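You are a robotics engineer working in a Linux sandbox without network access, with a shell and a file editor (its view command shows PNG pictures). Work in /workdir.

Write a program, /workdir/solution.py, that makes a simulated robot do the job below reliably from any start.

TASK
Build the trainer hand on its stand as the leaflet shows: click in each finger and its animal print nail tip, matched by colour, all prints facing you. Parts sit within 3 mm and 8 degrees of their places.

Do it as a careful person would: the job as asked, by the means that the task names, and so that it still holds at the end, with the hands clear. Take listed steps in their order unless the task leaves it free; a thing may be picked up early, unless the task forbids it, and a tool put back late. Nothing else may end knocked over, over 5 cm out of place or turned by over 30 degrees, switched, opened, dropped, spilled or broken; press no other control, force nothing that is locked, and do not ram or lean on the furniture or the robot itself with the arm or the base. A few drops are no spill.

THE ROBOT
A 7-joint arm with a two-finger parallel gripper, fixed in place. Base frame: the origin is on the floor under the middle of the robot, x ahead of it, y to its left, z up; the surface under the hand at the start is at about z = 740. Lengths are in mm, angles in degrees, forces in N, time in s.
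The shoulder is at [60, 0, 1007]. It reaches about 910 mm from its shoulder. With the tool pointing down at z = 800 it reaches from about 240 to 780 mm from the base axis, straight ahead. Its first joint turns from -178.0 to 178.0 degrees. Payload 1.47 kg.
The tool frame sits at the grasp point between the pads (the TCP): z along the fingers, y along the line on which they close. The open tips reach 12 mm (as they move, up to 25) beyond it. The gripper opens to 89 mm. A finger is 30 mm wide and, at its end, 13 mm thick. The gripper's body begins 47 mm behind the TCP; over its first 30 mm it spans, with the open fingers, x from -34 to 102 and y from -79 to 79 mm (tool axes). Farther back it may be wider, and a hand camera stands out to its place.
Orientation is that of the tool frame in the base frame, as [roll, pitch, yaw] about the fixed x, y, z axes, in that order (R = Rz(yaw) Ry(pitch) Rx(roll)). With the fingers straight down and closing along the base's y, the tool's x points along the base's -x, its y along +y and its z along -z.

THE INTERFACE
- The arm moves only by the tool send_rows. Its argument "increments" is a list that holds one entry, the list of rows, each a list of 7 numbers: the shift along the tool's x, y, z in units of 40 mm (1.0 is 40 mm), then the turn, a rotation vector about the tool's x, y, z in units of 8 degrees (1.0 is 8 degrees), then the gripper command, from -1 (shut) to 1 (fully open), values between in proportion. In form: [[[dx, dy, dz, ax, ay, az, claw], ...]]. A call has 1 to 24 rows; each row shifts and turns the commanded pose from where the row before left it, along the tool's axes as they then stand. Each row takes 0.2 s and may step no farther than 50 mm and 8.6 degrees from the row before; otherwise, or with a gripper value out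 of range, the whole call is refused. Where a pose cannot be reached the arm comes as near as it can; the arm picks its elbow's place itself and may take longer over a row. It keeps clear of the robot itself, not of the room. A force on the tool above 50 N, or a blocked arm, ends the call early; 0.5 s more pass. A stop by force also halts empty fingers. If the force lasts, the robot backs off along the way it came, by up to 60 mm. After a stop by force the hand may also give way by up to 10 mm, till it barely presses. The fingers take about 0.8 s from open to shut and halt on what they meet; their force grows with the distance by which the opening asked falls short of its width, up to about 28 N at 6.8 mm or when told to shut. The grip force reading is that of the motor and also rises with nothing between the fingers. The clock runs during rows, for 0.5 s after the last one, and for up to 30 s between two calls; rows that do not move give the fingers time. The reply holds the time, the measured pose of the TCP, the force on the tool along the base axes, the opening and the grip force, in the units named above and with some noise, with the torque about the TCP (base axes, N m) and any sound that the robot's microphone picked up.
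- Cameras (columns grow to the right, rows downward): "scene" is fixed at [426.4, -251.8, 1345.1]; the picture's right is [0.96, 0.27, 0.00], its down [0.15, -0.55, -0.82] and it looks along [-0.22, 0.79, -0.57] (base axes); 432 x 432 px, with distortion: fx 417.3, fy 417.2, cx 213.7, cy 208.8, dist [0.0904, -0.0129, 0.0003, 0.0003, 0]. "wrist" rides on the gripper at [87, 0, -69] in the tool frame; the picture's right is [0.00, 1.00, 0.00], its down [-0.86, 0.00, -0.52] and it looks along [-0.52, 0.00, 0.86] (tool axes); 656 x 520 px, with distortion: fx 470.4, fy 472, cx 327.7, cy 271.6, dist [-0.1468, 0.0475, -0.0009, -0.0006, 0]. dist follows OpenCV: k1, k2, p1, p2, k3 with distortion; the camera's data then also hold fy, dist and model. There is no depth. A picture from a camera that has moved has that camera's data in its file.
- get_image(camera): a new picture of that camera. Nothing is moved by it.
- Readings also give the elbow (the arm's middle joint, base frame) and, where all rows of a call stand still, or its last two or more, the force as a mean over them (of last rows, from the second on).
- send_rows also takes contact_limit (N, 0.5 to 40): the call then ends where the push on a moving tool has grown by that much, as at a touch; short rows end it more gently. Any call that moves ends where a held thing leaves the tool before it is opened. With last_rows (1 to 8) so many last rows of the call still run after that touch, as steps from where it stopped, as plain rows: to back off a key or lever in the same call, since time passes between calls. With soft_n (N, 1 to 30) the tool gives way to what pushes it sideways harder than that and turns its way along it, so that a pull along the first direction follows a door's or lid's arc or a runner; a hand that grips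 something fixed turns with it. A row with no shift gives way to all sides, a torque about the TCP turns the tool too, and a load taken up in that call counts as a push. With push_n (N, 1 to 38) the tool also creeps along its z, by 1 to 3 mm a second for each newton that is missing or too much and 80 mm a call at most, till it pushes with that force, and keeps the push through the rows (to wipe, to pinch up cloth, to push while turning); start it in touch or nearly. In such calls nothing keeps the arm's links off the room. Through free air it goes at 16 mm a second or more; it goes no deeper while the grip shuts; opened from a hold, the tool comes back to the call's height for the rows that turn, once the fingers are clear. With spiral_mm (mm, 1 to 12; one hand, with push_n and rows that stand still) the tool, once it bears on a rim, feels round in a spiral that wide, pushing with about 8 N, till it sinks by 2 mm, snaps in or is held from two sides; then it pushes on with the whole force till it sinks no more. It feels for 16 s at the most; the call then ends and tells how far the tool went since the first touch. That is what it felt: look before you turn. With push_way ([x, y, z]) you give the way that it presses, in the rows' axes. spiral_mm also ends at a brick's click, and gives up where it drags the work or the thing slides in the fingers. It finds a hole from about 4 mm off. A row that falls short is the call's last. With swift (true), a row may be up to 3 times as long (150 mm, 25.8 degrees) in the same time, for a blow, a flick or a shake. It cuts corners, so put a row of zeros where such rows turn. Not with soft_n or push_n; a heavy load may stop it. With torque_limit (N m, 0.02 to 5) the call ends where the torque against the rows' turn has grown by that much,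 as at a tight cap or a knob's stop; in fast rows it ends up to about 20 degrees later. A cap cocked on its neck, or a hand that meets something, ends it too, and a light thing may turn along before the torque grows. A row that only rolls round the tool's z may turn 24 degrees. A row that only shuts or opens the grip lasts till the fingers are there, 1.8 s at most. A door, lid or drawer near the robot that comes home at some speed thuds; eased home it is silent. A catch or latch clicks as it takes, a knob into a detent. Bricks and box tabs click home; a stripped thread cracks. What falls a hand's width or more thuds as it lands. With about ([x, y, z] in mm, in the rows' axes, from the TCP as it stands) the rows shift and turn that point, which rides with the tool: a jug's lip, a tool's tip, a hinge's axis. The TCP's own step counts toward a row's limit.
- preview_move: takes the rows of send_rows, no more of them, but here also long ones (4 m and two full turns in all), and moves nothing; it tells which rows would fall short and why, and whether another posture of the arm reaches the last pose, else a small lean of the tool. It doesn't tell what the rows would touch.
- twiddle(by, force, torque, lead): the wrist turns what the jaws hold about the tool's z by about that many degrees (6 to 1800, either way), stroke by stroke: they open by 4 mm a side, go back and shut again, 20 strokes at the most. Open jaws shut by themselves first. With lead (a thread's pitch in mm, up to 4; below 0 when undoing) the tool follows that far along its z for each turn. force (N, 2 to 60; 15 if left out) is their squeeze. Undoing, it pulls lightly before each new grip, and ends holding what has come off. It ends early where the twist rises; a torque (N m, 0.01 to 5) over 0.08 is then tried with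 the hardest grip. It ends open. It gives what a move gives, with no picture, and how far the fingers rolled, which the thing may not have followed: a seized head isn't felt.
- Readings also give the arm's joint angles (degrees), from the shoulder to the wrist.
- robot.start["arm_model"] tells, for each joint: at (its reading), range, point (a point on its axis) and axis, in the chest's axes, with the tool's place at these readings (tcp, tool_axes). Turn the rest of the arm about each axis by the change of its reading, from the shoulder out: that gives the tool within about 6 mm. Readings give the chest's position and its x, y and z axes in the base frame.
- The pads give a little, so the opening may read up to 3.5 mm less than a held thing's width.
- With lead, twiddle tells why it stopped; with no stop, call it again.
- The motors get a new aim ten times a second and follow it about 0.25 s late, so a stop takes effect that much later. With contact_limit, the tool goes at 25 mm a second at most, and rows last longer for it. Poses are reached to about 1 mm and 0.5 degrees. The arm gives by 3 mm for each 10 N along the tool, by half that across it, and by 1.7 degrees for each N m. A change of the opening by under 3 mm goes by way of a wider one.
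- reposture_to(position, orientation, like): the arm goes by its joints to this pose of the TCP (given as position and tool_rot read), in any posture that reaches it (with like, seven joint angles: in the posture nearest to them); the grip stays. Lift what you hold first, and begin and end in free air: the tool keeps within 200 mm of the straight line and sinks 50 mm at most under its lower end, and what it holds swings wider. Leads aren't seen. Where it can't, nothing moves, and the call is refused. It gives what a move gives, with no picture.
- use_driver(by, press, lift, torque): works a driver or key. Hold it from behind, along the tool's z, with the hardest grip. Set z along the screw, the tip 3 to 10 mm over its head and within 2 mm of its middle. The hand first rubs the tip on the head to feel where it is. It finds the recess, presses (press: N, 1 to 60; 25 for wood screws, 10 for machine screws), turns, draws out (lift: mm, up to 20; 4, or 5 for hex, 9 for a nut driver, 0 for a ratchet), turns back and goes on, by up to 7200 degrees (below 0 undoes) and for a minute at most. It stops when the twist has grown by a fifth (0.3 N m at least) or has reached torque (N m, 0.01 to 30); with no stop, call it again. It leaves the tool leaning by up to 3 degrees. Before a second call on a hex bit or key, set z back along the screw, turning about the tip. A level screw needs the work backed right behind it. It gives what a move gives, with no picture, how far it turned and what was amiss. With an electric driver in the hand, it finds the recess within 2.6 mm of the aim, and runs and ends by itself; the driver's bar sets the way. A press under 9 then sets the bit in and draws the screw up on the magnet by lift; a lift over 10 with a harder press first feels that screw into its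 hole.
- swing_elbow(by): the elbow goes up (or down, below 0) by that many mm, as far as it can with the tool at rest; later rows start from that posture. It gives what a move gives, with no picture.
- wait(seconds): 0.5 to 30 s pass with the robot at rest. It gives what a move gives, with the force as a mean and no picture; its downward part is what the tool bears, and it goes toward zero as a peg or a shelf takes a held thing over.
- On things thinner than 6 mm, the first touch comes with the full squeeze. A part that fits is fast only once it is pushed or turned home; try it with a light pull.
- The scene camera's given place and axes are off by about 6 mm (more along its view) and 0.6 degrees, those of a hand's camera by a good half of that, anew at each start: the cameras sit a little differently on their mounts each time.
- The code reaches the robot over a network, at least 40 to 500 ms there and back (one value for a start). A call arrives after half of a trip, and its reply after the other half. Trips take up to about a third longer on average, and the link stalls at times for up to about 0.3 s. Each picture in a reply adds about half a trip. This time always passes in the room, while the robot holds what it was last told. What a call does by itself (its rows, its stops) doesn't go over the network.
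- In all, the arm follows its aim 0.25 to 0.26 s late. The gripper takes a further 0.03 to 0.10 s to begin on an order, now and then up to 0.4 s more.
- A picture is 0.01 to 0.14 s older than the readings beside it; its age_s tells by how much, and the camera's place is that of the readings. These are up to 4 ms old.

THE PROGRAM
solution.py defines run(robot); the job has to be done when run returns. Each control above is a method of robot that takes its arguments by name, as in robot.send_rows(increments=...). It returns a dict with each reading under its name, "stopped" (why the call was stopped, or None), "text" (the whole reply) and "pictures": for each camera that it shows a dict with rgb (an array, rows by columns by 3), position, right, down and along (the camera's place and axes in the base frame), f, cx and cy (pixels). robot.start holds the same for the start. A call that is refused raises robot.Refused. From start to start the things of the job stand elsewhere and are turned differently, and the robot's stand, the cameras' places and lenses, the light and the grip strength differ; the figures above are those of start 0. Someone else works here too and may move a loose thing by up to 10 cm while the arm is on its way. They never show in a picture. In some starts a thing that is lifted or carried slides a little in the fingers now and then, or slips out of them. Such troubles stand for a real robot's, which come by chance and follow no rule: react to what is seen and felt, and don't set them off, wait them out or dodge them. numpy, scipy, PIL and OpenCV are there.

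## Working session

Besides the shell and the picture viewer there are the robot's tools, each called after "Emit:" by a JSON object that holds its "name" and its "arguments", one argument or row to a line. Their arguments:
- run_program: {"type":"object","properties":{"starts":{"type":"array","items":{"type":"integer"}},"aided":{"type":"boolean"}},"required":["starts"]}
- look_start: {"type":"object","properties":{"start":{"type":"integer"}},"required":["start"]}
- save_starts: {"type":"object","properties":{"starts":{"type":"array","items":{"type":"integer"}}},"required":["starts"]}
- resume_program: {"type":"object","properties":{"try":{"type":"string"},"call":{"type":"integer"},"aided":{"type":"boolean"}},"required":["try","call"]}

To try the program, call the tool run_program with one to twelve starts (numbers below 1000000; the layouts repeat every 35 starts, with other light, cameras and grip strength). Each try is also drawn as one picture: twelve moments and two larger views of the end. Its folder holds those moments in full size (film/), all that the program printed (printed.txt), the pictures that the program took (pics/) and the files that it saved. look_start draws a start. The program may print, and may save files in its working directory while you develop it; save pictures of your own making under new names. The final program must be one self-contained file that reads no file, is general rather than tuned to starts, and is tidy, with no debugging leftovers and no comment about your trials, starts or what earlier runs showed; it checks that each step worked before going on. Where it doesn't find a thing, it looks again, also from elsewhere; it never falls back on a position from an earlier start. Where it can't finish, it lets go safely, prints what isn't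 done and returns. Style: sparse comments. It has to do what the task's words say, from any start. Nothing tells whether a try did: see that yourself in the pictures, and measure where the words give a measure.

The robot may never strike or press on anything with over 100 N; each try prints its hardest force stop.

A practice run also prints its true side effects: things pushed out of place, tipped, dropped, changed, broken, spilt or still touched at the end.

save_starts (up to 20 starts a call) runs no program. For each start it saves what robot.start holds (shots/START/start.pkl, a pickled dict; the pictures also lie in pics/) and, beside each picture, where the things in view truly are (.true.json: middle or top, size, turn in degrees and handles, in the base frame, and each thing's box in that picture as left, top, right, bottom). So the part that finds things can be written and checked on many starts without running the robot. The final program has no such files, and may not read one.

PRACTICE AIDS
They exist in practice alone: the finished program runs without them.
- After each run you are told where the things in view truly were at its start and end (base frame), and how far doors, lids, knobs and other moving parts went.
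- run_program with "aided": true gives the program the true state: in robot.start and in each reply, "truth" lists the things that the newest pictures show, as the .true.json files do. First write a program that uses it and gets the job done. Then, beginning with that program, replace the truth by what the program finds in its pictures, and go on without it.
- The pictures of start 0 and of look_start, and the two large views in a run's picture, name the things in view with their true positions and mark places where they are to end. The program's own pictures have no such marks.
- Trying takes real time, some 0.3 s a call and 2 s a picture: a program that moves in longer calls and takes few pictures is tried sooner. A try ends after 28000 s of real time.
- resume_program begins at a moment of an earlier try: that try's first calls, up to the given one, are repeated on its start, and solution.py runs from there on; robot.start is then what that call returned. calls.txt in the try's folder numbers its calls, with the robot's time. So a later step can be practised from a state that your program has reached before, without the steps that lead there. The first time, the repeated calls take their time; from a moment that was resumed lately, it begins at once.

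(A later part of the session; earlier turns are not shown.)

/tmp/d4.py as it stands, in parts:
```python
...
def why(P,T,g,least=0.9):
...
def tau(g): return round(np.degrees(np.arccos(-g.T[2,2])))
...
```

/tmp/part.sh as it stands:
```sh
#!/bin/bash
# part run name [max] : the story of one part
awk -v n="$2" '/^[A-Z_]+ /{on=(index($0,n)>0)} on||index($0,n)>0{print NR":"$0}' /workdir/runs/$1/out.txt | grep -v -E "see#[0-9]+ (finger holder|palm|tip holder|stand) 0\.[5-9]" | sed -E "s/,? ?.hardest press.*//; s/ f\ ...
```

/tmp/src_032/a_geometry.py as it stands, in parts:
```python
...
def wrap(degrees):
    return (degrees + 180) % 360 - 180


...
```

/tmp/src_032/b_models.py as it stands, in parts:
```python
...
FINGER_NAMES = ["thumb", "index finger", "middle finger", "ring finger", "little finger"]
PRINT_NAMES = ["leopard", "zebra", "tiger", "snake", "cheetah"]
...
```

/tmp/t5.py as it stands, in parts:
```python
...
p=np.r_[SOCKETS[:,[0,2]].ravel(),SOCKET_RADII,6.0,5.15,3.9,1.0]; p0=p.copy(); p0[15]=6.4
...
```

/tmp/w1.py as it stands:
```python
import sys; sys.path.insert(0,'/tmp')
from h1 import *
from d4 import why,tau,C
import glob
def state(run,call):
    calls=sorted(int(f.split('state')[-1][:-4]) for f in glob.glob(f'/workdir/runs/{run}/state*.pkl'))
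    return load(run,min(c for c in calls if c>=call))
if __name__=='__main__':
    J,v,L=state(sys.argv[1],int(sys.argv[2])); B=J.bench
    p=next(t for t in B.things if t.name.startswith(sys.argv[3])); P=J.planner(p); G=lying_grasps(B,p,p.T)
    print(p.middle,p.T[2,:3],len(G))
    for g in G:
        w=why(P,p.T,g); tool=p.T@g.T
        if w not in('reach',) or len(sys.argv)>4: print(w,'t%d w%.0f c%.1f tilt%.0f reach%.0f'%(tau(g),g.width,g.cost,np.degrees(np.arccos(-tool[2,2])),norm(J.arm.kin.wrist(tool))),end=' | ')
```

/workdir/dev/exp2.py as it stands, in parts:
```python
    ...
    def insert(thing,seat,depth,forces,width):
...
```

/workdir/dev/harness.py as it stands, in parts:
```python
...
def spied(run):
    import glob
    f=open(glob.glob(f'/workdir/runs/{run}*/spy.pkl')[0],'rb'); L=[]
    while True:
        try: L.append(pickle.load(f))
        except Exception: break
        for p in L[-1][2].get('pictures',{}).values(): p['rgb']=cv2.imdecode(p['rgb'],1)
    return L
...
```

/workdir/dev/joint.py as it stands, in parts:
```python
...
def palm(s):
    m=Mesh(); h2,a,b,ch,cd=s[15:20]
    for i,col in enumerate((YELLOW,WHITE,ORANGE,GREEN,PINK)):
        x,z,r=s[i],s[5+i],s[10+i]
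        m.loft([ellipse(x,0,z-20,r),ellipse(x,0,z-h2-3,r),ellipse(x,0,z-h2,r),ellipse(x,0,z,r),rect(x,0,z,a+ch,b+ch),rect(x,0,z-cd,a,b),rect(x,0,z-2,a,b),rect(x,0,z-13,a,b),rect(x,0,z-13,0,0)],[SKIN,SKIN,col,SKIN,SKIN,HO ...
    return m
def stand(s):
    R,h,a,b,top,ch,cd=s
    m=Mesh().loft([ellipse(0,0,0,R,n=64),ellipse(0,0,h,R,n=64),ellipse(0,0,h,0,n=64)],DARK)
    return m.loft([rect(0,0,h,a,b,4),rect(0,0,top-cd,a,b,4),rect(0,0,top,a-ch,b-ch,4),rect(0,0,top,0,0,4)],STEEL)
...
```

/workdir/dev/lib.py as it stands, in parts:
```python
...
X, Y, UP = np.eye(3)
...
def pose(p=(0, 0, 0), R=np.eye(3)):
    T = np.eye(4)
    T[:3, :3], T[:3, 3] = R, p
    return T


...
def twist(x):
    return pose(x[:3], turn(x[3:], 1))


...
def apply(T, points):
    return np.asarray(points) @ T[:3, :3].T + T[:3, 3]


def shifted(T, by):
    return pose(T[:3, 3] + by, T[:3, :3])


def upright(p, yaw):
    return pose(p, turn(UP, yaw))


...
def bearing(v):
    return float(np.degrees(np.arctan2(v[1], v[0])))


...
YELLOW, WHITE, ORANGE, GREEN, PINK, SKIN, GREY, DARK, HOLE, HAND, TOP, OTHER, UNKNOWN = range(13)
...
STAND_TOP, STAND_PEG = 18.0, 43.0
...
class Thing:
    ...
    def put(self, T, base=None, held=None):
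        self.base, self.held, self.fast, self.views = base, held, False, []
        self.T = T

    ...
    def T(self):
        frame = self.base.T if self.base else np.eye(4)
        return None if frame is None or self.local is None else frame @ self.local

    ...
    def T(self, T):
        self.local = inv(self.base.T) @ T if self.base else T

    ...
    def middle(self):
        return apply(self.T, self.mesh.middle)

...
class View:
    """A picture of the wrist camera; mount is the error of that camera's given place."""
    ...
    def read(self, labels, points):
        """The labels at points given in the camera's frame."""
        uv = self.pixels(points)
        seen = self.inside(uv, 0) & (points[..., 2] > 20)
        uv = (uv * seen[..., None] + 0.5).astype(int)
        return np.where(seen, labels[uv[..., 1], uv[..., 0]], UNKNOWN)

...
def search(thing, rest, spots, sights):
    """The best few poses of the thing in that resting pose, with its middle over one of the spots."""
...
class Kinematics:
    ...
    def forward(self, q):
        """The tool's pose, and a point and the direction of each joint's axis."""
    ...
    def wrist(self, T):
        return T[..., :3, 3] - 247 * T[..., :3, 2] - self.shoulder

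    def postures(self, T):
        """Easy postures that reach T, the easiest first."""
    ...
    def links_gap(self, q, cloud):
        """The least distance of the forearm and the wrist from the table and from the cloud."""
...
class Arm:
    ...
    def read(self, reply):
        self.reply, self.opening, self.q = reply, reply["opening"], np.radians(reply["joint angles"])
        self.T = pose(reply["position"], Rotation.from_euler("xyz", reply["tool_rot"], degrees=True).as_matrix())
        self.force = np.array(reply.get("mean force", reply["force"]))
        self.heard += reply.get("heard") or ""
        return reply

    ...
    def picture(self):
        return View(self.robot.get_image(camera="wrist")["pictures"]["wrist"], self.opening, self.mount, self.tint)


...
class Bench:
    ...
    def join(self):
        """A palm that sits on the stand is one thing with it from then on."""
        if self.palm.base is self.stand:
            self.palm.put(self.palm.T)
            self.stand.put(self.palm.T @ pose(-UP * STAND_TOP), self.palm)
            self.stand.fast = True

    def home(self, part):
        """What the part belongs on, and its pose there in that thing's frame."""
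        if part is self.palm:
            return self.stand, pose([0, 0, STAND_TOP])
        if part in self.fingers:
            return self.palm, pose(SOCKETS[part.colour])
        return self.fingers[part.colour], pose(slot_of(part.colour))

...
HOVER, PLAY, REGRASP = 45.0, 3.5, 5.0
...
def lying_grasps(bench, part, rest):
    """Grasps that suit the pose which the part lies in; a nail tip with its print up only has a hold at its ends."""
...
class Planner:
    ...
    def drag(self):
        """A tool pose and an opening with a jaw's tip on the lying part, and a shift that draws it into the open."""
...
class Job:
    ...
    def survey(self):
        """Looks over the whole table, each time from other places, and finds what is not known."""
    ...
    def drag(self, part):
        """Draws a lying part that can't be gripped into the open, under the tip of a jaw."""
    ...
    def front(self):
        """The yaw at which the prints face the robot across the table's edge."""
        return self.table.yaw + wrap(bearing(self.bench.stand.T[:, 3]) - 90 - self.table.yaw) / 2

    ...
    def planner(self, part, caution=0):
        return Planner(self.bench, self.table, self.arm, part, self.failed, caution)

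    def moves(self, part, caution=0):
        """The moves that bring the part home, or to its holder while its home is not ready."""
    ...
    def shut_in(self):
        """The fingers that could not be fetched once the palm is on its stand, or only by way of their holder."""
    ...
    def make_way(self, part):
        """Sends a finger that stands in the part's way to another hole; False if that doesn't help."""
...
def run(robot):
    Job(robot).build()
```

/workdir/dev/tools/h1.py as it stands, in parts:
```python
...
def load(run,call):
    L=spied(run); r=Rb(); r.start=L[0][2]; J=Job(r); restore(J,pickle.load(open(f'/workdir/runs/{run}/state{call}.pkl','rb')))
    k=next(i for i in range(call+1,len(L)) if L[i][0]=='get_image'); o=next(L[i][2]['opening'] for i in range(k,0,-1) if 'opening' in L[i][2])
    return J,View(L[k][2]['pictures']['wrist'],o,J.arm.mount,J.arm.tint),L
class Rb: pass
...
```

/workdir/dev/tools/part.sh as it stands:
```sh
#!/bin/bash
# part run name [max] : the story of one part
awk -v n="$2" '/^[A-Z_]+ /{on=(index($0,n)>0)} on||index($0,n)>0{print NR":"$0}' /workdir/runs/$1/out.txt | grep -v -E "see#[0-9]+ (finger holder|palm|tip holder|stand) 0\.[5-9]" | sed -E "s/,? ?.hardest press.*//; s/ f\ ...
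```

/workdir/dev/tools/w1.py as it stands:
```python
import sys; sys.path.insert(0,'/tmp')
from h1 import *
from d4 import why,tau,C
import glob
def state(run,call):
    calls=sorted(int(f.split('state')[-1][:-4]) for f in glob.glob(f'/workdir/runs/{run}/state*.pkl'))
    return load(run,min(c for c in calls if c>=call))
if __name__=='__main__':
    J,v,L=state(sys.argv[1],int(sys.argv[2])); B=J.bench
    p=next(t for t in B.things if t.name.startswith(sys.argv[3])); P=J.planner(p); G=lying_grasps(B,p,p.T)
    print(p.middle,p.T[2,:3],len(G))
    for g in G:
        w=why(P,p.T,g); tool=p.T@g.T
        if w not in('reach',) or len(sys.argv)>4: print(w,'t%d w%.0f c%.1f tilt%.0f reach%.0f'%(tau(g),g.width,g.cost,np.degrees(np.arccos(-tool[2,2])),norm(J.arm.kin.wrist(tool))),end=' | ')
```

```bash
cd /workdir; /tmp/part.sh 033_start179 thumb 1 45; /tmp/py - <<'E'
import glob,re
for f in sorted(glob.glob('/workdir/runs/0[23]*/out.txt')):
    L=open(f).read().split('\n'); run=f.split('/')[-2]
    if int(run[:3])<22: continue
    for i,l in enumerate(L):
        m=re.search(r'TROUBLE the (\w+) nail tip slipped out \d+s p\[([^\]]*)\]',l)
        if m and not any('DROP' in x for x in L[max(i-3,0):i]) and 'TROUBLE the %s nail tip slipped'%m[1] not in L[i-1]:
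            nxt=next((x for x in L[i:] if 'locate '+m[1] in x),'')
            print(run,m[1],[round(float(v)) for v in m[2].split(',')],re.sub(r'\s+',' ',nxt.split('tip',1)[-1])[:60])
E
```

```text
 locate thumb [306 768 751], 43, [0.14 0.99 -0.07], None TRUE@12 [306 768 750] y44 t95
 shut_in [thumb]
 plan thumb [finger holder t43 w18 c0.0]
20:TAKE thumb @56s call 16
 see#3 thumb 0.89 d[-0.4 0.1 -0.2] r[1.7 0.9 0] 
 plan thumb []
23: !! TROUBLE a closer look shows no way to grip the thumb 74s p[318.1, 745.8, 814.7] o37.8 
 shut_in [thumb]
 plan thumb []
 plan thumb [table t63 w23 c0.3, finger holder t34 w18 c0.0]
 plan middle [finger holder t15 w11 c1.5]
 shut_in [thumb]
 plan thumb [table t63 w23 c0.3, finger holder t34 w18 c0.0]
44:TAKE thumb @130s call 43
 see#8 thumb 0.84 d[0.4 -0.1 -0.1] r[-0.6 0 0.4] 
 plan thumb [table t62 w23 c0.3, finger holder t40 w18 c0.0]
 cl3 dz0.3 153s p[299.0, 774.3, 772.3] o43.1 
  dz0.2 157s p[299.7, 775.5, 771.2] o20.4 
49:PLACE thumb @159s call 51
 see#9 thumb 0.64 d[-3.3 -0.8 1.8] r[0.1 -4.0 -2.8] held
 cl3 dz-0.6 170s p[115.6, 512.9, 779.2] o20.4 
 cl3 dz0.4 172s p[115.7, 512.9, 774.2] o20.4 
 cl3 dz1.3 173s p[115.6, 512.9, 771.1] o20.4 
 cl3 dz7.2 174s p[115.5, 512.5, 771.0] o20.4 stop2 the force 
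 see#10 thumb 0.93 d[-0.1 1.0 1.2] r[0.5 0.9 -6.9] 
 shut_in [thumb]
 plan thumb [finger holder t40 w18 c0.0]
58:TAKE thumb @179s call 63
 see#11 thumb 0.91 d[-0.9 -0.2 1.0] r[-0.6 -0.1 2.7] 
 plan thumb [finger holder t40 w18 c0.0]
 cl3 dz0.8 204s p[152.9, 517.7, 770.5] o38.2 
  dz1.0 210s p[152.8, 516.5, 769.7] o16.6 
63:PLACE thumb holder @212s call 74
 see#13 thumb 0.77 d[-0.2 1.2 -0.9] r[1.1 -3.5 1.5] held
 see#14 thumb 0.76 d[0 1.2 -1.1] r[2.2 -3.3 0.9] held
 cl3 dz0.1 229s p[333.5, 596.0, 817.6] o16.6 
 cl3 dz8.6 232s p[333.0, 597.3, 813.1] o16.6 stop3 the force 
 cl8 dz0.2 239s p[334.2, 594.5, 804.9] o16.6 
 see#15 thumb 0.87 d[2.0 -0.8 0.2] r[0.6 -0.5 2.6] 
 shut_in []
 plan palm [stand t0 w23 c0.0]
 plan thumb [palm t0 w11 c0.0]
92:TAKE thumb @317s call 130
 see#22 thumb 0.82 d[-0.1 -1.4 -0.2] r[-0.8 0.4 1.1] 
 plan thumb [palm t0 w11 c0.0]
025_start147 tiger [563, 192, 836]  False
025_start147 tiger [496, 286, 841]  False
025_start148 leopard [516, 307, 959]  False
025_start148 cheetah [382, 363, 959]  False
025_start150 cheetah [332, 324, 966]  False
025_start154 zebra [416, 336, 1050]  False
025_start154 zebra [434, 293, 785]  False
026_start140 leopard [144, 491, 1012]  False TRUE@324 [161 370 742] y138 t90
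026_start140 tiger [164, 484, 975]  False TRUE@1634 [238 325 742] y154 t89
026_start143 leopard [294, 457, 909]  False TRUE@402 [244 439 742] y-174 t89
026_start146 leopard [386, 399, 821]  False TRUE@548 [330 357 742] y-72 t90
026_start146 leopard [113, 508, 791]  False TRUE@604 [-82 377 2] y150 t90
026_start146 snake [430, 467, 793]  False TRUE@962 [426 540 742] y73 t90
026_start149 leopard [180, 467, 904]  False TRUE@417 [145 364 742] y-23 t89
026_start149 snake [330, 360, 843]  False TRUE@1138 [309 313 742] y57 t89
029_start140 leopard [395, 369, 820]  False TRUE@325 [373 394 742] y49 t90
029_start140 tiger [475, 274, 812]  False TRUE@969 [470 237 742] y139 t89
029_start143 leopard [227, 503, 1069]  False TRUE@548 [99 650 742] y3 t90
029_start143 cheetah [451, 292, 812]  False TRUE@820 [460 292 742] y-47 t90
029_start143 snake [474, 270, 826]  False TRUE@947 [527 371 742] y-36 t89
029_start143 snake [522, 359, 833]  False TRUE@989 [519 368 742] y-28 t89
029_start143 snake [517, 365, 876]  False TRUE@1025 [491 313 742] y-37 t90
029_start146 leopard [79, 547, 905]  False TRUE@404 [84 573 742] y-163 t90
029_start146 leopard [105, 551, 989]  False TRUE@480 [122 1005 742] y-84 t89
029_start146 cheetah [378, 484, 794]  False TRUE@801 [437 468 742] y4 t90
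029_start149 leopard [422, 248, 839]  False TRUE@410 [497 156 742] y66 t89
029_start149 leopard [114, 493, 1005]  False TRUE@448 [102 442 742] y-57 t90
029_start149 snake [467, 286, 830]  False TRUE@957 [450 261 742] y164 t90
029_start149 snake [358, 265, 794]  False TRUE@1011 [188 205 2] y134 t89
029_start149 tiger [471, 264, 838]  False TRUE@1087 [443 274 742] y-160 t89
030_start146 zebra [398, 365, 798]  False TRUE@418 [288 322 742] y-83 t89
031_start158 leopard [501, 232, 816]  False 
031_start164 cheetah [490, 306, 964]  False 
031_start164 cheetah [625, 264, 999]  False 
031_start165 snake [449, 378, 817]  False 
031_start165 snake [324, 472, 955]  False 
031_start165 tiger [530, 322, 913]  False 
031_start166 zebra [154, 419, 1003]  False 
033_start177 snake [357, 436, 1002]  False TRUE@494 [354 377 742] y161 t90
033_start177 tiger [447, 358, 1048]  False TRUE@610 [535 335 742] y-29 t89
033_start179 cheetah [310, 469, 972]  False TRUE@493 [-422 324 2] y-83 t90
```

```bash
cd /workdir; cat > /tmp/cl.py <<'E'
import glob,json,sys,numpy as np
r='/workdir/runs/'+sys.argv[1]; a,b=int(sys.argv[2]),int(sys.argv[3])
calls=[l.split() for l in open(r+'/calls.txt')]
g=[(int(c[0]),float(c[1])) for c in calls if c[-1]=='get_image']
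have=sorted(int(f.split('/')[-1].split('_')[0]) for f in glob.glob(r+'/pics/*_wrist.png'))[1:]
for (c,t),h in zip(g,have):
    if a<=c<=b:
        j=json.load(open(r+'/pics/%03d_wrist.json'%h)); p=np.array(j['position']); al=np.array(j['along'])
        if p[2]<1150: print('%d/%d@%.0f z%.0f>%s'%(c,h,t,p[2],(p+al*(760-p[2])/al[2])[:2].round().astype(int).tolist()),end=' | ')
E
/tmp/py /tmp/cl.py 032_start179 0 2000 | cut -c1-2600; grep -c . runs/032_start179/calls.txt; grep -h "slipped" runs/032*/printed.txt | sort | uniq -c
```

```text
14/18@51 z998>[265, 496] | 16/21@57 z988>[449, 355] | 20/26@74 z973>[210, 622] | 33/43@95 z993>[246, 451] | 41/53@110 z989>[247, 453] | 43/56@114 z989>[247, 452] | 55/70@136 z990>[307, 469] | 57/73@144 z922>[288, 785] | 62/79@155 z921>[421, 676] | 76/95@181 z902>[68, 614] | 82/102@189 z921>[68, 612] | 87/108@203 z918>[169, 610] | 101/125@232 z878>[299, 751] | 113/138@252 z888>[320, 764] | 117/142@259 z973>[248, 700] | 130/157@282 z1083>[211, 545] | 132/159@288 z1102>[250, 592] | 141/169@303 z1096>[223, 559] | 145/174@315 z914>[342, 716] | 156/186@336 z894>[465, 533] | 163/194@346 z916>[466, 529] | 165/196@351 z926>[451, 548] | 174/206@372 z938>[-380, 350] | 185/218@387 z952>[-429, 314] | 189/222@397 z1050>[368, 418] | 201/235@417 z1050>[369, 423] | 203/237@423 z952>[399, 567] | 213/248@438 z1063>[354, 436] | 226/262@459 z1068>[358, 432] | 228/264@466 z977>[280, 677] | 237/274@480 z1093>[286, 487] | 248/285@497 z1100>[286, 485] | 250/288@505 z954>[303, 768] | 253/291@511 z952>[306, 768] | 266/305@544 z950>[313, 761] | 269/308@550 z951>[312, 761] | 283/323@591 z952>[311, 755] | 286/326@597 z952>[312, 757] | 300/341@636 z954>[316, 756] | 303/344@642 z953>[317, 756] | 316/358@682 z952>[320, 755] | 319/361@688 z953>[319, 757] | 334/377@730 z954>[304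, 773] | 337/380@736 z953>[304, 774] | 350/394@774 z954>[302, 775] | 353/397@780 z952>[303, 775] | 366/411@818 z955>[309, 768] | 369/414@824 z954>[310, 768] | 384/430@870 z955>[309, 762] | 387/433@876 z955>[309, 763] | 401/448@915 z952>[303, 776] | 404/451@921 z952>[304, 777] | 415/463@954 z917>[431, 396] | 424/472@968 z1053>[221, 527] | 437/485@991 z1065>[218, 539] | 441/490@1004 z919>[422, 411] | 448/497@1019 z1071>[314, 457] | 461/510@1041 z1084>[319, 460] | 465/515@1054 z918>[452, 370] | 475/525@1070 z1074>[191, 551] | 485/535@1089 z1088>[186, 554] | 488/538@1102 z919>[500, 292] | 515/566@1153 z1085>[332, 608] | 518/569@1161 z988>[446, 353] | 521/572@1167 z933>[494, 295] | 524/576@1171 z933>[488, 299] | 527/579@1179 z919>[498, 293] | 536/588@1197 z1083>[339, 445] | 546/598@1215 z1095>[345, 439] | 549/601@1224 z1084>[331, 607] | 
551
      6 Setback: the cheetah nail tip slipped out
      1 Setback: the index finger slipped out
      2 Setback: the palm slipped out
      1 Setback: the thumb slipped out
      1 Setback: the tiger nail tip slipped out
```

```bash
cd /workdir/dev; cat > /tmp/r1.py <<'E'
import sys; sys.path.insert(0,'/tmp')
from w1 import *
from collections import Counter
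J,v,L=state('033_start179',20); B=J.bench; p=B.fingers[YELLOW]; T0=p.T
print([(t.name,t.middle.round(),t.base and t.base.name) for t in B.fingers])
rng=np.random.default_rng(0)
J.step=lambda parts: ('step',[x.name for x in parts],bool(J.moves(parts[0])))
for k in range(6):
    p.T=pose(p.middle)@twist(rng.normal(size=6)*[1,1,.3,0,0,1.5]*(k>0))@pose(-p.middle)@T0; J.errands={}
    t=time.time(); m=J.moves(p); print(k,len(m),m or J.make_way(p),'drag',J.planner(p).drag() is not None,'%.0fs'%(time.time()-t),flush=True)
    p.T=T0
P=J.planner(p); G=lying_grasps(B,p,p.T); print(Counter(why(P,p.T,g) for g in G))
E
/tmp/py /tmp/r1.py | cut -c1-400
```

```text
[('thumb', array([305., 768., 750.]), None), ('index finger', array([447., 622., 749.]), None), ('middle finger', array([277., 677., 790.]), 'finger holder'), ('ring finger', array([376., 587., 787.]), 'finger holder'), ('little finger', array([343., 701., 749.]), None)]
0 0 ('step', ['middle finger'], True) drag True 15s
1 0 ('step', ['middle finger'], True) drag True 14s
2 0 ('step', ['middle finger'], True) drag True 15s
3 0 ('step', ['middle finger'], True) drag True 14s
4 0 ('step', ['middle finger'], True) drag True 11s
5 0 ('step', ['middle finger'], True) drag True 12s
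Counter({'reach': 331, 'hit middle f b6': 6, 'noposture': 3, 'hit middle f b7': 2, 'hit middle f b4': 1, 'low8': 1})
```

```bash
cd /workdir; /tmp/pm 4 032_start179 73 125 138 142 288 305 323 341 358 377 411 448; sed -n '101,117p;253,266p' runs/032_start179/calls.txt | awk '{printf "%s %s %s | ", $1,$2,substr($4,1,4)}'
```

```text
101 231.6 get_ | 102 234.1 send | 103 235.2 send | 104 236.5 send | 105 237.8 send | 106 239.0 send | 107 240.2 send | 108 242.2 send | 109 247.2 send | 110 248.5 send | 111 249.5 send | 112 251.8 send | 113 252.1 get_ | 114 254.9 send | 115 257.0 repo | 116 258.4 send | 117 258.7 get_ | 253 511.2 get_ | 254 522.4 send | 255 524.8 send | 256 526.0 send | 257 527.2 send | 258 529.4 send | 259 531.3 send | 260 533.1 send | 261 535.0 send | 262 537.4 send | 263 539.9 repo | 264 542.5 repo | 265 544.0 send | 266 544.4 get_ | 
```

View /tmp/m.jpg

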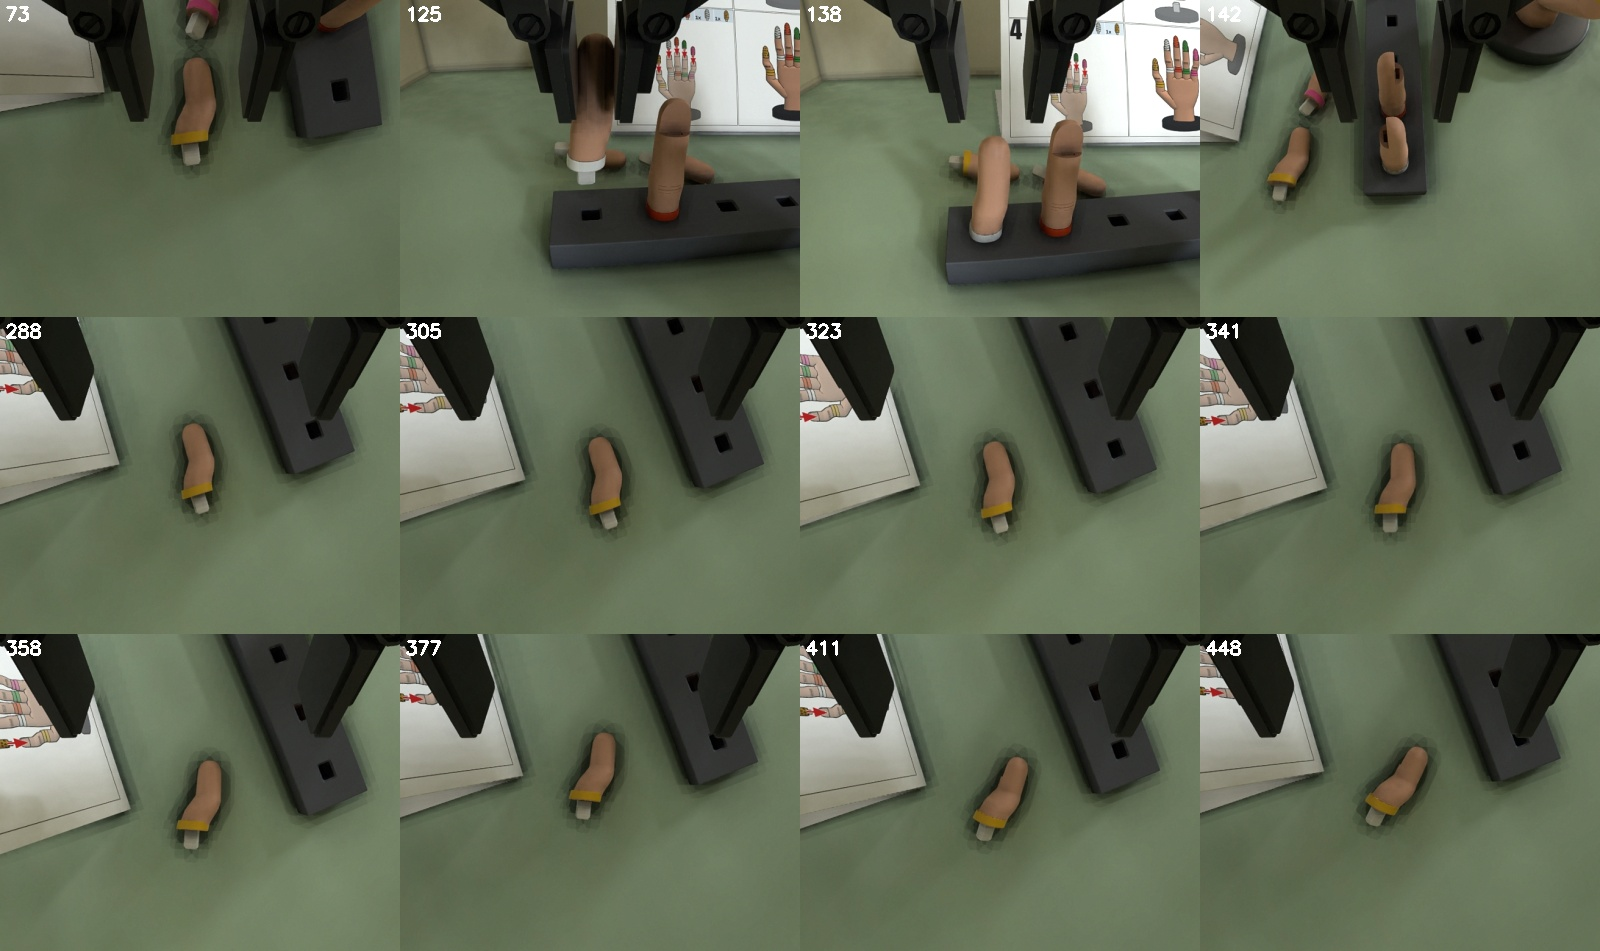

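```bash
cd /workdir/dev; cat > /tmp/r2.py <<'E'
import sys; sys.path.insert(0,'/tmp')
from w1 import *
from collections import Counter
J,v,L=state('033_start179',14); B=J.bench; p=B.fingers[YELLOW]; T0=p.T
print('now',[(b and b.name,round(tau(g))) for g,b,T in J.moves(p)],[x.name for x in J.shut_in()])
J,v,L=state('033_start179',20); B=J.bench; p=B.fingers[YELLOW]; T0=p.T
B.palm.put(upright(apply(B.stand.T, UP * STAND_TOP), J.front()), B.stand); B.join(); J.failed=[]
for f in [None]+[B.fingers[c] for c in (WHITE,PINK,GREEN,ORANGE)]:
    if f: f.put(B.palm.T@B.home(f)[1],B.palm); f.fast=True
    P=J.planner(p); G=lying_grasps(B,p,p.T)
    print(f and f.name,[[(b and b.name,round(tau(g))) for g,b,T in J.moves(p,c)] for c in (0,1)],Counter(why(P,p.T,g) for g in G),flush=True)
for g in G:
    tool=p.T@g.T; r=norm(J.arm.kin.wrist(tool)); r2=norm(J.arm.kin.wrist(shifted(tool,UP*HOVER)))
    if r<740: print(why(P,p.T,g),'t%d w%.0f c%.1f tilt%.0f reach%.0f %.0f'%(tau(g),g.width,g.cost,np.degrees(np.arccos(-tool[2,2])),r,r2),end=' | ')
E
/tmp/py /tmp/r2.py | cut -c1-2500; cat /tmp/d4.py | head -30
```

```text
now [('finger holder', 44)] ['thumb']
None [[], []] Counter({'reach': 331, 'hit middle f b6': 6, 'noposture': 3, 'hit middle f b7': 2, 'hit middle f b4': 1, 'low8': 1})
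index finger [[], []] Counter({'reach': 331, 'hit middle f b6': 6, 'noposture': 3, 'hit middle f b7': 2, 'hit middle f b4': 1, 'low8': 1})
little finger [[], []] Counter({'reach': 331, 'hit middle f b6': 6, 'noposture': 3, 'hit middle f b7': 2, 'hit middle f b4': 1, 'low8': 1})
ring finger [[], []] Counter({'reach': 331, 'hit middle f b6': 6, 'noposture': 3, 'hit middle f b7': 2, 'hit middle f b4': 1, 'low8': 1})
middle finger [[], []] Counter({'reach': 331, 'links': 9, 'noposture': 3, 'low8': 1})
reach t63 w20 c0.0 tilt32 reach725 725 | noposture t57 w19 c0.0 tilt38 reach721 720 | reach t51 w18 c0.0 tilt44 reach726 724 | reach t45 w18 c0.0 tilt50 reach723 719 | noposture t41 w18 c0.0 tilt54 reach722 717 | noposture t37 w18 c0.0 tilt58 reach721 716 | reach t34 w18 c0.0 tilt61 reach730 724 | reach t31 w18 c0.0 tilt64 reach722 716 | reach t72 w22 c0.3 tilt24 reach734 734 | reach t72 w22 c0.3 tilt24 reach734 734 | reach t74 w23 c0.3 tilt24 reach721 722 | links t65 w23 c0.3 tilt36 reach682 682 | links t54 w22 c0.3 tilt48 reach657 654 | reach t74 w23 c0.3 tilt24 reach721 722 | reach t74 w23 c0.3 tilt24 reach730 731 | links t64 w23 c0.3 tilt36 reach696 695 | links t54 w23 c0.3 tilt48 reach669 666 | reach t74 w23 c0.3 tilt24 reach730 731 | reach t98 w65 c3.0 tilt22 reach732 733 | links t99 w65 c3.0 tilt30 reach710 710 | links t100 w65 c3.0 tilt38 reach690 689 | links t101 w65 c3.0 tilt46 reach674 670 | reach t98 w65 c3.0 tilt22 reach732 733 | links t99 w65 c3.0 tilt30 reach710 710 | links t100 w65 c3.0 tilt38 reach690 689 | low8 t101 w65 c3.0 tilt46 reach674 670 | 
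from simplan import *
import collections
def why(P,T,g,least=0.9):
    tool=P.tool_at(T,g); above=shifted(tool,UP*HOVER); k=P.kin; opening=min(g.width+7,89)
    if tool[2,2]>-.2: return 'up'
    r=max(norm(k.wrist(tool)),norm(k.wrist(above)))
    if r>REACH: return 'reach'
    h=hand_heights(tool,g.width); touch=g.touch and T[2,2]<.9
    if h[:2].min()<least-2*touch: return 'jawlow'
    if h[2:].min()<least+3.5: return 'low%d'%h.argmin()
    for t in P.bench.known(P.part)+[None]:
        c=t.cloud if t else P.bench.room
        for hh in (0,20,45):
            if hand_gap(shifted(tool,UP*hh),opening,c,8)<least:
                m,hf=hand_boxes(opening); Q=(c-tool[:3,3]-UP*hh)@tool[:3,:3]
                return 'hit %s b%d'%(t.name[:8] if t else 'room',np.argmin([norm(np.maximum(abs(Q-a)-b,0),axis=1).min() for a,b in zip(m,hf)]))
    own=apply(tool@inv(g.T),P.part.points)
    if min(hand_gap(shifted(tool,UP*hh),opening,own) for hh in (0,10,25,HOVER))<.4: return 'self'
    Q=k.postures(tool)
    if not Q: return 'noposture'
    if max(k.links_gap(q,P.cloud) for q in Q)<=8: return 'links'
    return 'ok' if P.effort(T,g)<99 else 'above'
def tau(g): return round(np.degrees(np.arccos(-g.T[2,2])))
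C=lambda it:dict(collections.Counter(it))
if __name__=='__main__':
  for s,c in [(1,1),(3,0),(5,4),(6,1),(7,0),(7,4),(12,1),(31,1),(32,0)]:
    J=job_for(s); B,tab,kin=J.bench,J.table,J.arm.kin
    B.stand.put(upright(B.stand.T[:3,3],J.front())); B.palm.put(B.stand.T@pose([0,0,18]),B.stand)
    p=B.fingers[c]; P=J.planner(p); G=lying_grasps(B,p,p.T); goal=B.palm.T@pose(SOCKETS[c])
    print(s,p.name,len(G),'up',p.T[2,:3],'start',C(why(P,p.T,g) for g in G))
```

```bash
cd /workdir/dev; cat > /tmp/r3.py <<'E'
import sys; sys.path.insert(0,'/tmp')
from w1 import *
import glob
L=spied('033_start179'); print(L[0][2]['arm_model']['range'])
K=Kinematics(L[0][2])
for a in (0,5,10,15,20,25,30,40): print(a,[round(norm(K.wrist(K.forward(np.radians([0,40,0,a,0,b,0]))[0]))) for b in (30,60,90)],end=' | ')
print()
for r in ('033_start179','033_start177'):
    L=spied(r); q=np.array([x[2]['joint angles'] for x in L if 'joint angles' in x[2]]); print(r,q.min(0),q.max(0))
E
/tmp/py /tmp/r3.py; grep -c "^DRAG" ../runs/0[23]*/out.txt | grep -v ":0"; grep -h -i "out of reach" ../runs/0*/out.txt | cut -c1-330 | tail -5; grep -n "reach" exp*.py | head
```

```text
[[-175.0, 175.0], [-116.0, 118.0], [-175.0, 175.0], [-3.0, 181.0], [-175.0, 175.0], [-95.0, 178.0], [-175.0, 175.0]]
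0 [679, 704, 712] | 5 [687, 710, 717] | 10 [693, 715, 720] | 15 [698, 719, 722] | 20 [701, 721, 723] | 25 [703, 722, 723] | 30 [704, 721, 721] | 40 [702, 717, 713] | 
033_start179 [  20.3  -36.3  -38.4   23.1  -52.5   -1.2 -154.3] [117.8  75.5  34.6 139.5  43.9 123.8 151.5]
033_start177 [ -12.3  -32.8  -23.    28.5  -55.1  -13.1 -168.1] [ 97.5  79.4  22.1 139.5  75.1 116.1 159. ]
../runs/026_start140/out.txt:11
../runs/026_start141/out.txt:7
../runs/026_start143/out.txt:8
../runs/026_start145/out.txt:27
../runs/026_start146/out.txt:9
../runs/026_start149/out.txt:13
../runs/029_start140/out.txt:2
../runs/029_start143/out.txt:3
../runs/029_start146/out.txt:2
../runs/029_start149/out.txt:2
../runs/030_start146/out.txt:16
../runs/030_start149/out.txt:16
../runs/031_start158/out.txt:1
../runs/033_start177/out.txt:2
../runs/033_start179/out.txt:2
turn [-11.39 -53.77   6.84  -1.17  -1.9  -55.71] 47s p[217.9, 326.1, 881.5] f[ 0.3 -0.9 -0.3] m[-0.07, 0.01, -0.01] o0.0 {'out of reach, approached as far as the a': 'row 7 (row 7: joint 1, 2, 7 at its end (1 is at the shoulder); short by 3.0 mm and 3.0 degrees)'}
turn [-29.42 -60.77   8.34  -1.46  -1.63 -70.21] 48s p[215.9, 327.6, 883.0] f[ 0.8  0.3 -0.5] m[0.04, 0.03, 0.02] o0.0 {'out of reach, approached as far as the a': 'row 3 (row 3: joint 1, 2, 7 at its end (1 is at the shoulder); short by 3.0 mm and 3.0 degrees)'}
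turn [-49.95 -64.02   8.44  -1.7   -1.63 -85.2 ] 49s p[216.0, 327.5, 883.1] f[-0.6 -0.2 -0.2] m[0.02, 0.01, 0.0] o0.0 {'out of reach, approached as far as the a': 'row 1 (row 1: joint 1, 2, 7 at its end (1 is at the shoulder); short by 3.0 mm and 3.0 degrees)'}
      {} dz-6.6 586s p[369.9, 448.3, 979.7] f[0.2 0.3 0.4] m[0.0, 0.0, 0.01] o16.7 {'out of reach, approached as far as the a': 'row 3 (row 3: the arm is stretched; short by 8.0 mm and 0.0 degrees)'}
      {} dz-17.3 443s p[250.4, 535.5, 992.1] f[ 0.4 -0.1 -0.1] m[-0.01, -0.01, -0.01] o16.7 {'out of reach, approached as far as the a': 'row 2 (row 2: the arm is stretched; short by 7.0 mm and 0.0 degrees)'}
```

```bash
cd /workdir/dev; cat > /tmp/r4.py <<'E'
import sys; sys.path.insert(0,'/tmp')
from w1 import *
import glob,json
def pics(run):
    out={}
    for f in sorted(glob.glob(f'/workdir/runs/{run}/pics/*_wrist.png')):
        n=int(f.split('/')[-1].split('_')[0])
        if n: out[n]=f
    return dict(sorted(out.items()))
def pic(f):
    j=json.load(open(f[:-3]+'json')); j['rgb']=cv2.imread(f)[...,::-1].copy(); return j
def first_survey(run,like):
    r=Rb(); r.start=spied(like)[0][2]; J=Job(r); F=list(pics(run).values()); A=J.arm
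    A.line=lambda *a,**k:True; A.travel=lambda *a,**k:True
    A.picture=lambda: View(pic(F.pop(0)),89,A.mount,A.tint); J.look_at=lambda *a,**k:A.picture()
    J.survey(); return J
if __name__=='__main__':
    J=first_survey('032_start179','033_start179'); B=J.bench
    for t in B.fingers: print(t.name,t.middle,bearing(t.T[:,0]),t.T[2,:3])
    p=B.fingers[YELLOW]
    print('now',[(b and b.name,round(tau(g))) for g,b,T in J.moves(p)],[x.name for x in J.shut_in()])
    J.step=lambda parts: ('step',[x.name for x in parts],bool(J.moves(parts[0])))
    print(J.make_way(p))
    B.palm.put(upright(apply(B.stand.T, UP * STAND_TOP), J.front()), B.stand); B.join()
    P=J.planner(p)
    for g,b,T in J.moves(p,1)[:1]: print(b and b.name,tau(g),g.width,norm(J.arm.kin.wrist(p.T@g.T)),[J.arm.kin.links_gap(q,P.cloud) for q in J.arm.kin.postures(p.T@g.T)])
E
/tmp/py /tmp/r4.py
```

```text
thumb [306.1  767.49 750.16] 42.64834788845801 [ 0.11  0.99 -0.06]
index finger [447.13 622.47 749.68] -152.06085955896754 [ 0.22  0.98 -0.04]
middle finger [277.44 676.75 790.25] -41.863851002065616 [-0.01  0.01  1.  ]
ring finger [375.95 587.41 786.92] -42.97440552099058 [-0.    0.01  1.  ]
little finger [343.41 701.49 749.25] 12.202301619145123 [-0.06  1.   -0.01]
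now [(None, 56), ('finger holder', 43)] []
('step', ['ring finger'], True)
None 56 19.288465205549223 716.8715788661542 [np.float64(40.78291909755937)]
```

```bash
cd /workdir/dev; cat > /tmp/r5.py <<'E'
import sys; sys.path.insert(0,'/tmp')
from w1 import *
import glob,os
for d in sorted(glob.glob('/workdir/runs/0[23]*/spy.pkl')):
    run=d.split('/')[-2]
    if int(run[:3])<24: continue
    f=open(d,'rb'); T={}
    while True:
        try: x=pickle.load(f)
        except Exception: break
        for t in x[2].get('truth') or []: T[t['name']]=t
    if 'trainer palm' not in T: continue
    p=T['trainer palm']['yaw']; o=[]
    for c in range(5):
        a,b=T.get('trainer '+FINGER_NAMES[c]),T.get(PRINT_NAMES[c]+' nail tip')
        o.append('%5.1f %5.1f t%3.1f'%(wrap(a['yaw']-p),wrap(b['yaw']-a['yaw']),b['tilt']) if a and b and b['centre'][2]>860 else ' '*16)
    print(run,' | '.join(o))
E
/tmp/py /tmp/r5.py; cat src/a_geometry.py | sed -n 1,30p; grep -n "class Thing" -A62 src/b_models.py
```

```text
026_start140                  |                  |                  |                  |   0.0  -3.0 t0.0
026_start141   0.0  -3.0 t0.0 |   0.0   0.0 t0.0 |                  |                  |   0.0   0.0 t1.0
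026_start143                  |   1.0   0.0 t1.0 |                  |                  |  -1.0   1.0 t1.0
026_start145                  |                  |                  |                  |   0.0  -1.0 t1.0
026_start146                  |                  |                  |                  |   0.0  -2.0 t1.0
026_start149                  |   0.0   1.0 t1.0 |                  |                  |   1.0  -1.0 t1.0
027_start0                  |                  |                  |                  |                 
027_start3                  |                  |                  |                  |                 
028_start0                  |                  |                  |                  |                 
028_start3                  |                  |                  |                  |                 
029_start140   1.0   1.0 t0.0 |   2.0  -2.0 t1.0 |   0.0   2.0 t0.0 |   0.0  -1.0 t1.0 |   1.0   0.0 t1.0
029_start143   0.0   3.0 t0.0 |   2.0  -1.0 t0.0 |   1.0   0.0 t1.0 |   0.0   0.0 t1.0 |   0.0  -2.0 t1.0
029_start146                  |  -1.0   1.0 t1.0 |                  |   0.0  -1.0 t0.0 |   0.0  -1.0 t1.0
029_start149   1.0   2.0 t1.0 |   1.0  -1.0 t1.0 |   1.0   2.0 t1.0 |                  |   1.0  -1.0 t1.0
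030_start146                  |                  |                  |                  |                 
030_start149                  |                  |                  |                  |                 
033_start177   0.0   1.0 t1.0 |   0.0   1.0 t1.0 |   1.0  -1.0 t2.0 |   1.0   0.0 t1.0 |   1.0  -1.0 t0.0
033_start179   0.0   2.0 t0.0 |   0.0   0.0 t1.0 |   1.0   0.0 t1.0 |   0.0   0.0 t1.0 |                 
"""Builds the trainer hand: palm onto the stand, five fingers, five nail tips.

Part frames: x runs from the thumb to the little finger, the prints face -y, z is up.
"""
from collections import Counter
from contextlib import suppress
from functools import cached_property
from itertools import product

import cv2
import numpy as np
from numpy.linalg import inv, norm
from scipy.spatial import cKDTree
from scipy.spatial.transform import Rotation

TABLE = 740.0
X, Y, UP = np.eye(3)


class Trouble(Exception):
    """A step that could not be done."""


# ---------------------------------------------------------------- geometry

def unit(v):
    return v / (norm(v, axis=-1, keepdims=True) + 1e-12)


def pose(p=(0, 0, 0), R=np.eye(3)):
188:class Thing:
189-    """A part with its pose T, in the base frame or, while it is held, in the tool frame; it rides on its base."""
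190-
191-    def __init__(self, name, mesh, colour=None, rolls=(), stands=True):
192-        self.name, self.mesh, self.colour = name, mesh, colour
193-        self.put(None)
194-        self.points = mesh.samples(int(np.clip(mesh.area.sum() / 10, 200, 2500)))[0]
195-        self.skin = np.vstack([mesh.V, mesh.samples(5000)[0]])
196-        self.main = np.bincount(mesh.material, mesh.area).argmax()
197-        self.rests = [np.eye(4)] * stands + [self.lying(roll) for roll in rolls]
198-        self.probes = self.make_probes()
199-
200-    def put(self, T, base=None, held=None):
201-        self.base, self.held, self.fast, self.views = base, held, False, []
202-        self.T = T
203-
204-    @property
205-    def T(self):
206-        frame = self.base.T if self.base else np.eye(4)
207-        return None if frame is None or self.local is None else frame @ self.local
208-
209-    @T.setter
210-    def T(self, T):
211-        self.local = inv(self.base.T) @ T if self.base else T
212-
213-    @property
214-    def root(self):
215-        """The thing that this one is fast to, directly or through others, or else itself."""
216-        return self.base.root if self.fast else self
217-
218-    def lying(self, roll):
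219-        centre = self.points.mean(0)
220-        turns = [turn(X, pitch) @ turn(UP, roll) for pitch in range(70, 111)]
221-        R = min(turns, key=lambda R: ((centre - self.mesh.V) @ R[2]).max())
222-        return pose([0, 0, -(self.mesh.V @ R[2]).min()], R)
223-
224-    def make_probes(self, n=150):
225-        """Points, normals and materials: of the body, of its coloured marks, and of a halo round it."""
226-        rng = np.random.default_rng(1)
227-        P, face = self.mesh.samples(8000)
228-        N, material, tree = self.mesh.N[face], self.mesh.material[face], cKDTree(P)
229-        bare = tree.query(P + 8 * N)[0] > 6.5
230-        groups = [bare & (material == self.main), bare & (material < SKIN) & (material != self.main)]
231-        groups = [rng.permutation(np.flatnonzero(g))[:n] for g in groups if g.any()]
232-        out = unit(rng.normal(size=(5 * n, 3)))
233-        around = self.mesh.middle + 1.5 * (rng.permutation(P)[:5 * n] - self.mesh.middle) + self.mesh.radius * out
234-        away, nearest = tree.query(around)
235-        halo = np.flatnonzero(away > 0.3 * self.mesh.radius)
236-        out = unit(around - P[nearest])[halo]
237-        return [(P[g], N[g], material[g]) for g in groups] + [(P[nearest[halo]] + 3.5 * out, out, None)]
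238-
239-    @property
240-    def middle(self):
241-        return apply(self.T, self.mesh.middle)
242-
243-    @property
244-    def cloud(self):
245-        return apply(self.T, self.points)
246-
247-    @property
248-    def standing(self):
249-        return self.T[2, 2] > (0.994 if self.base else 0.9)
250-
```

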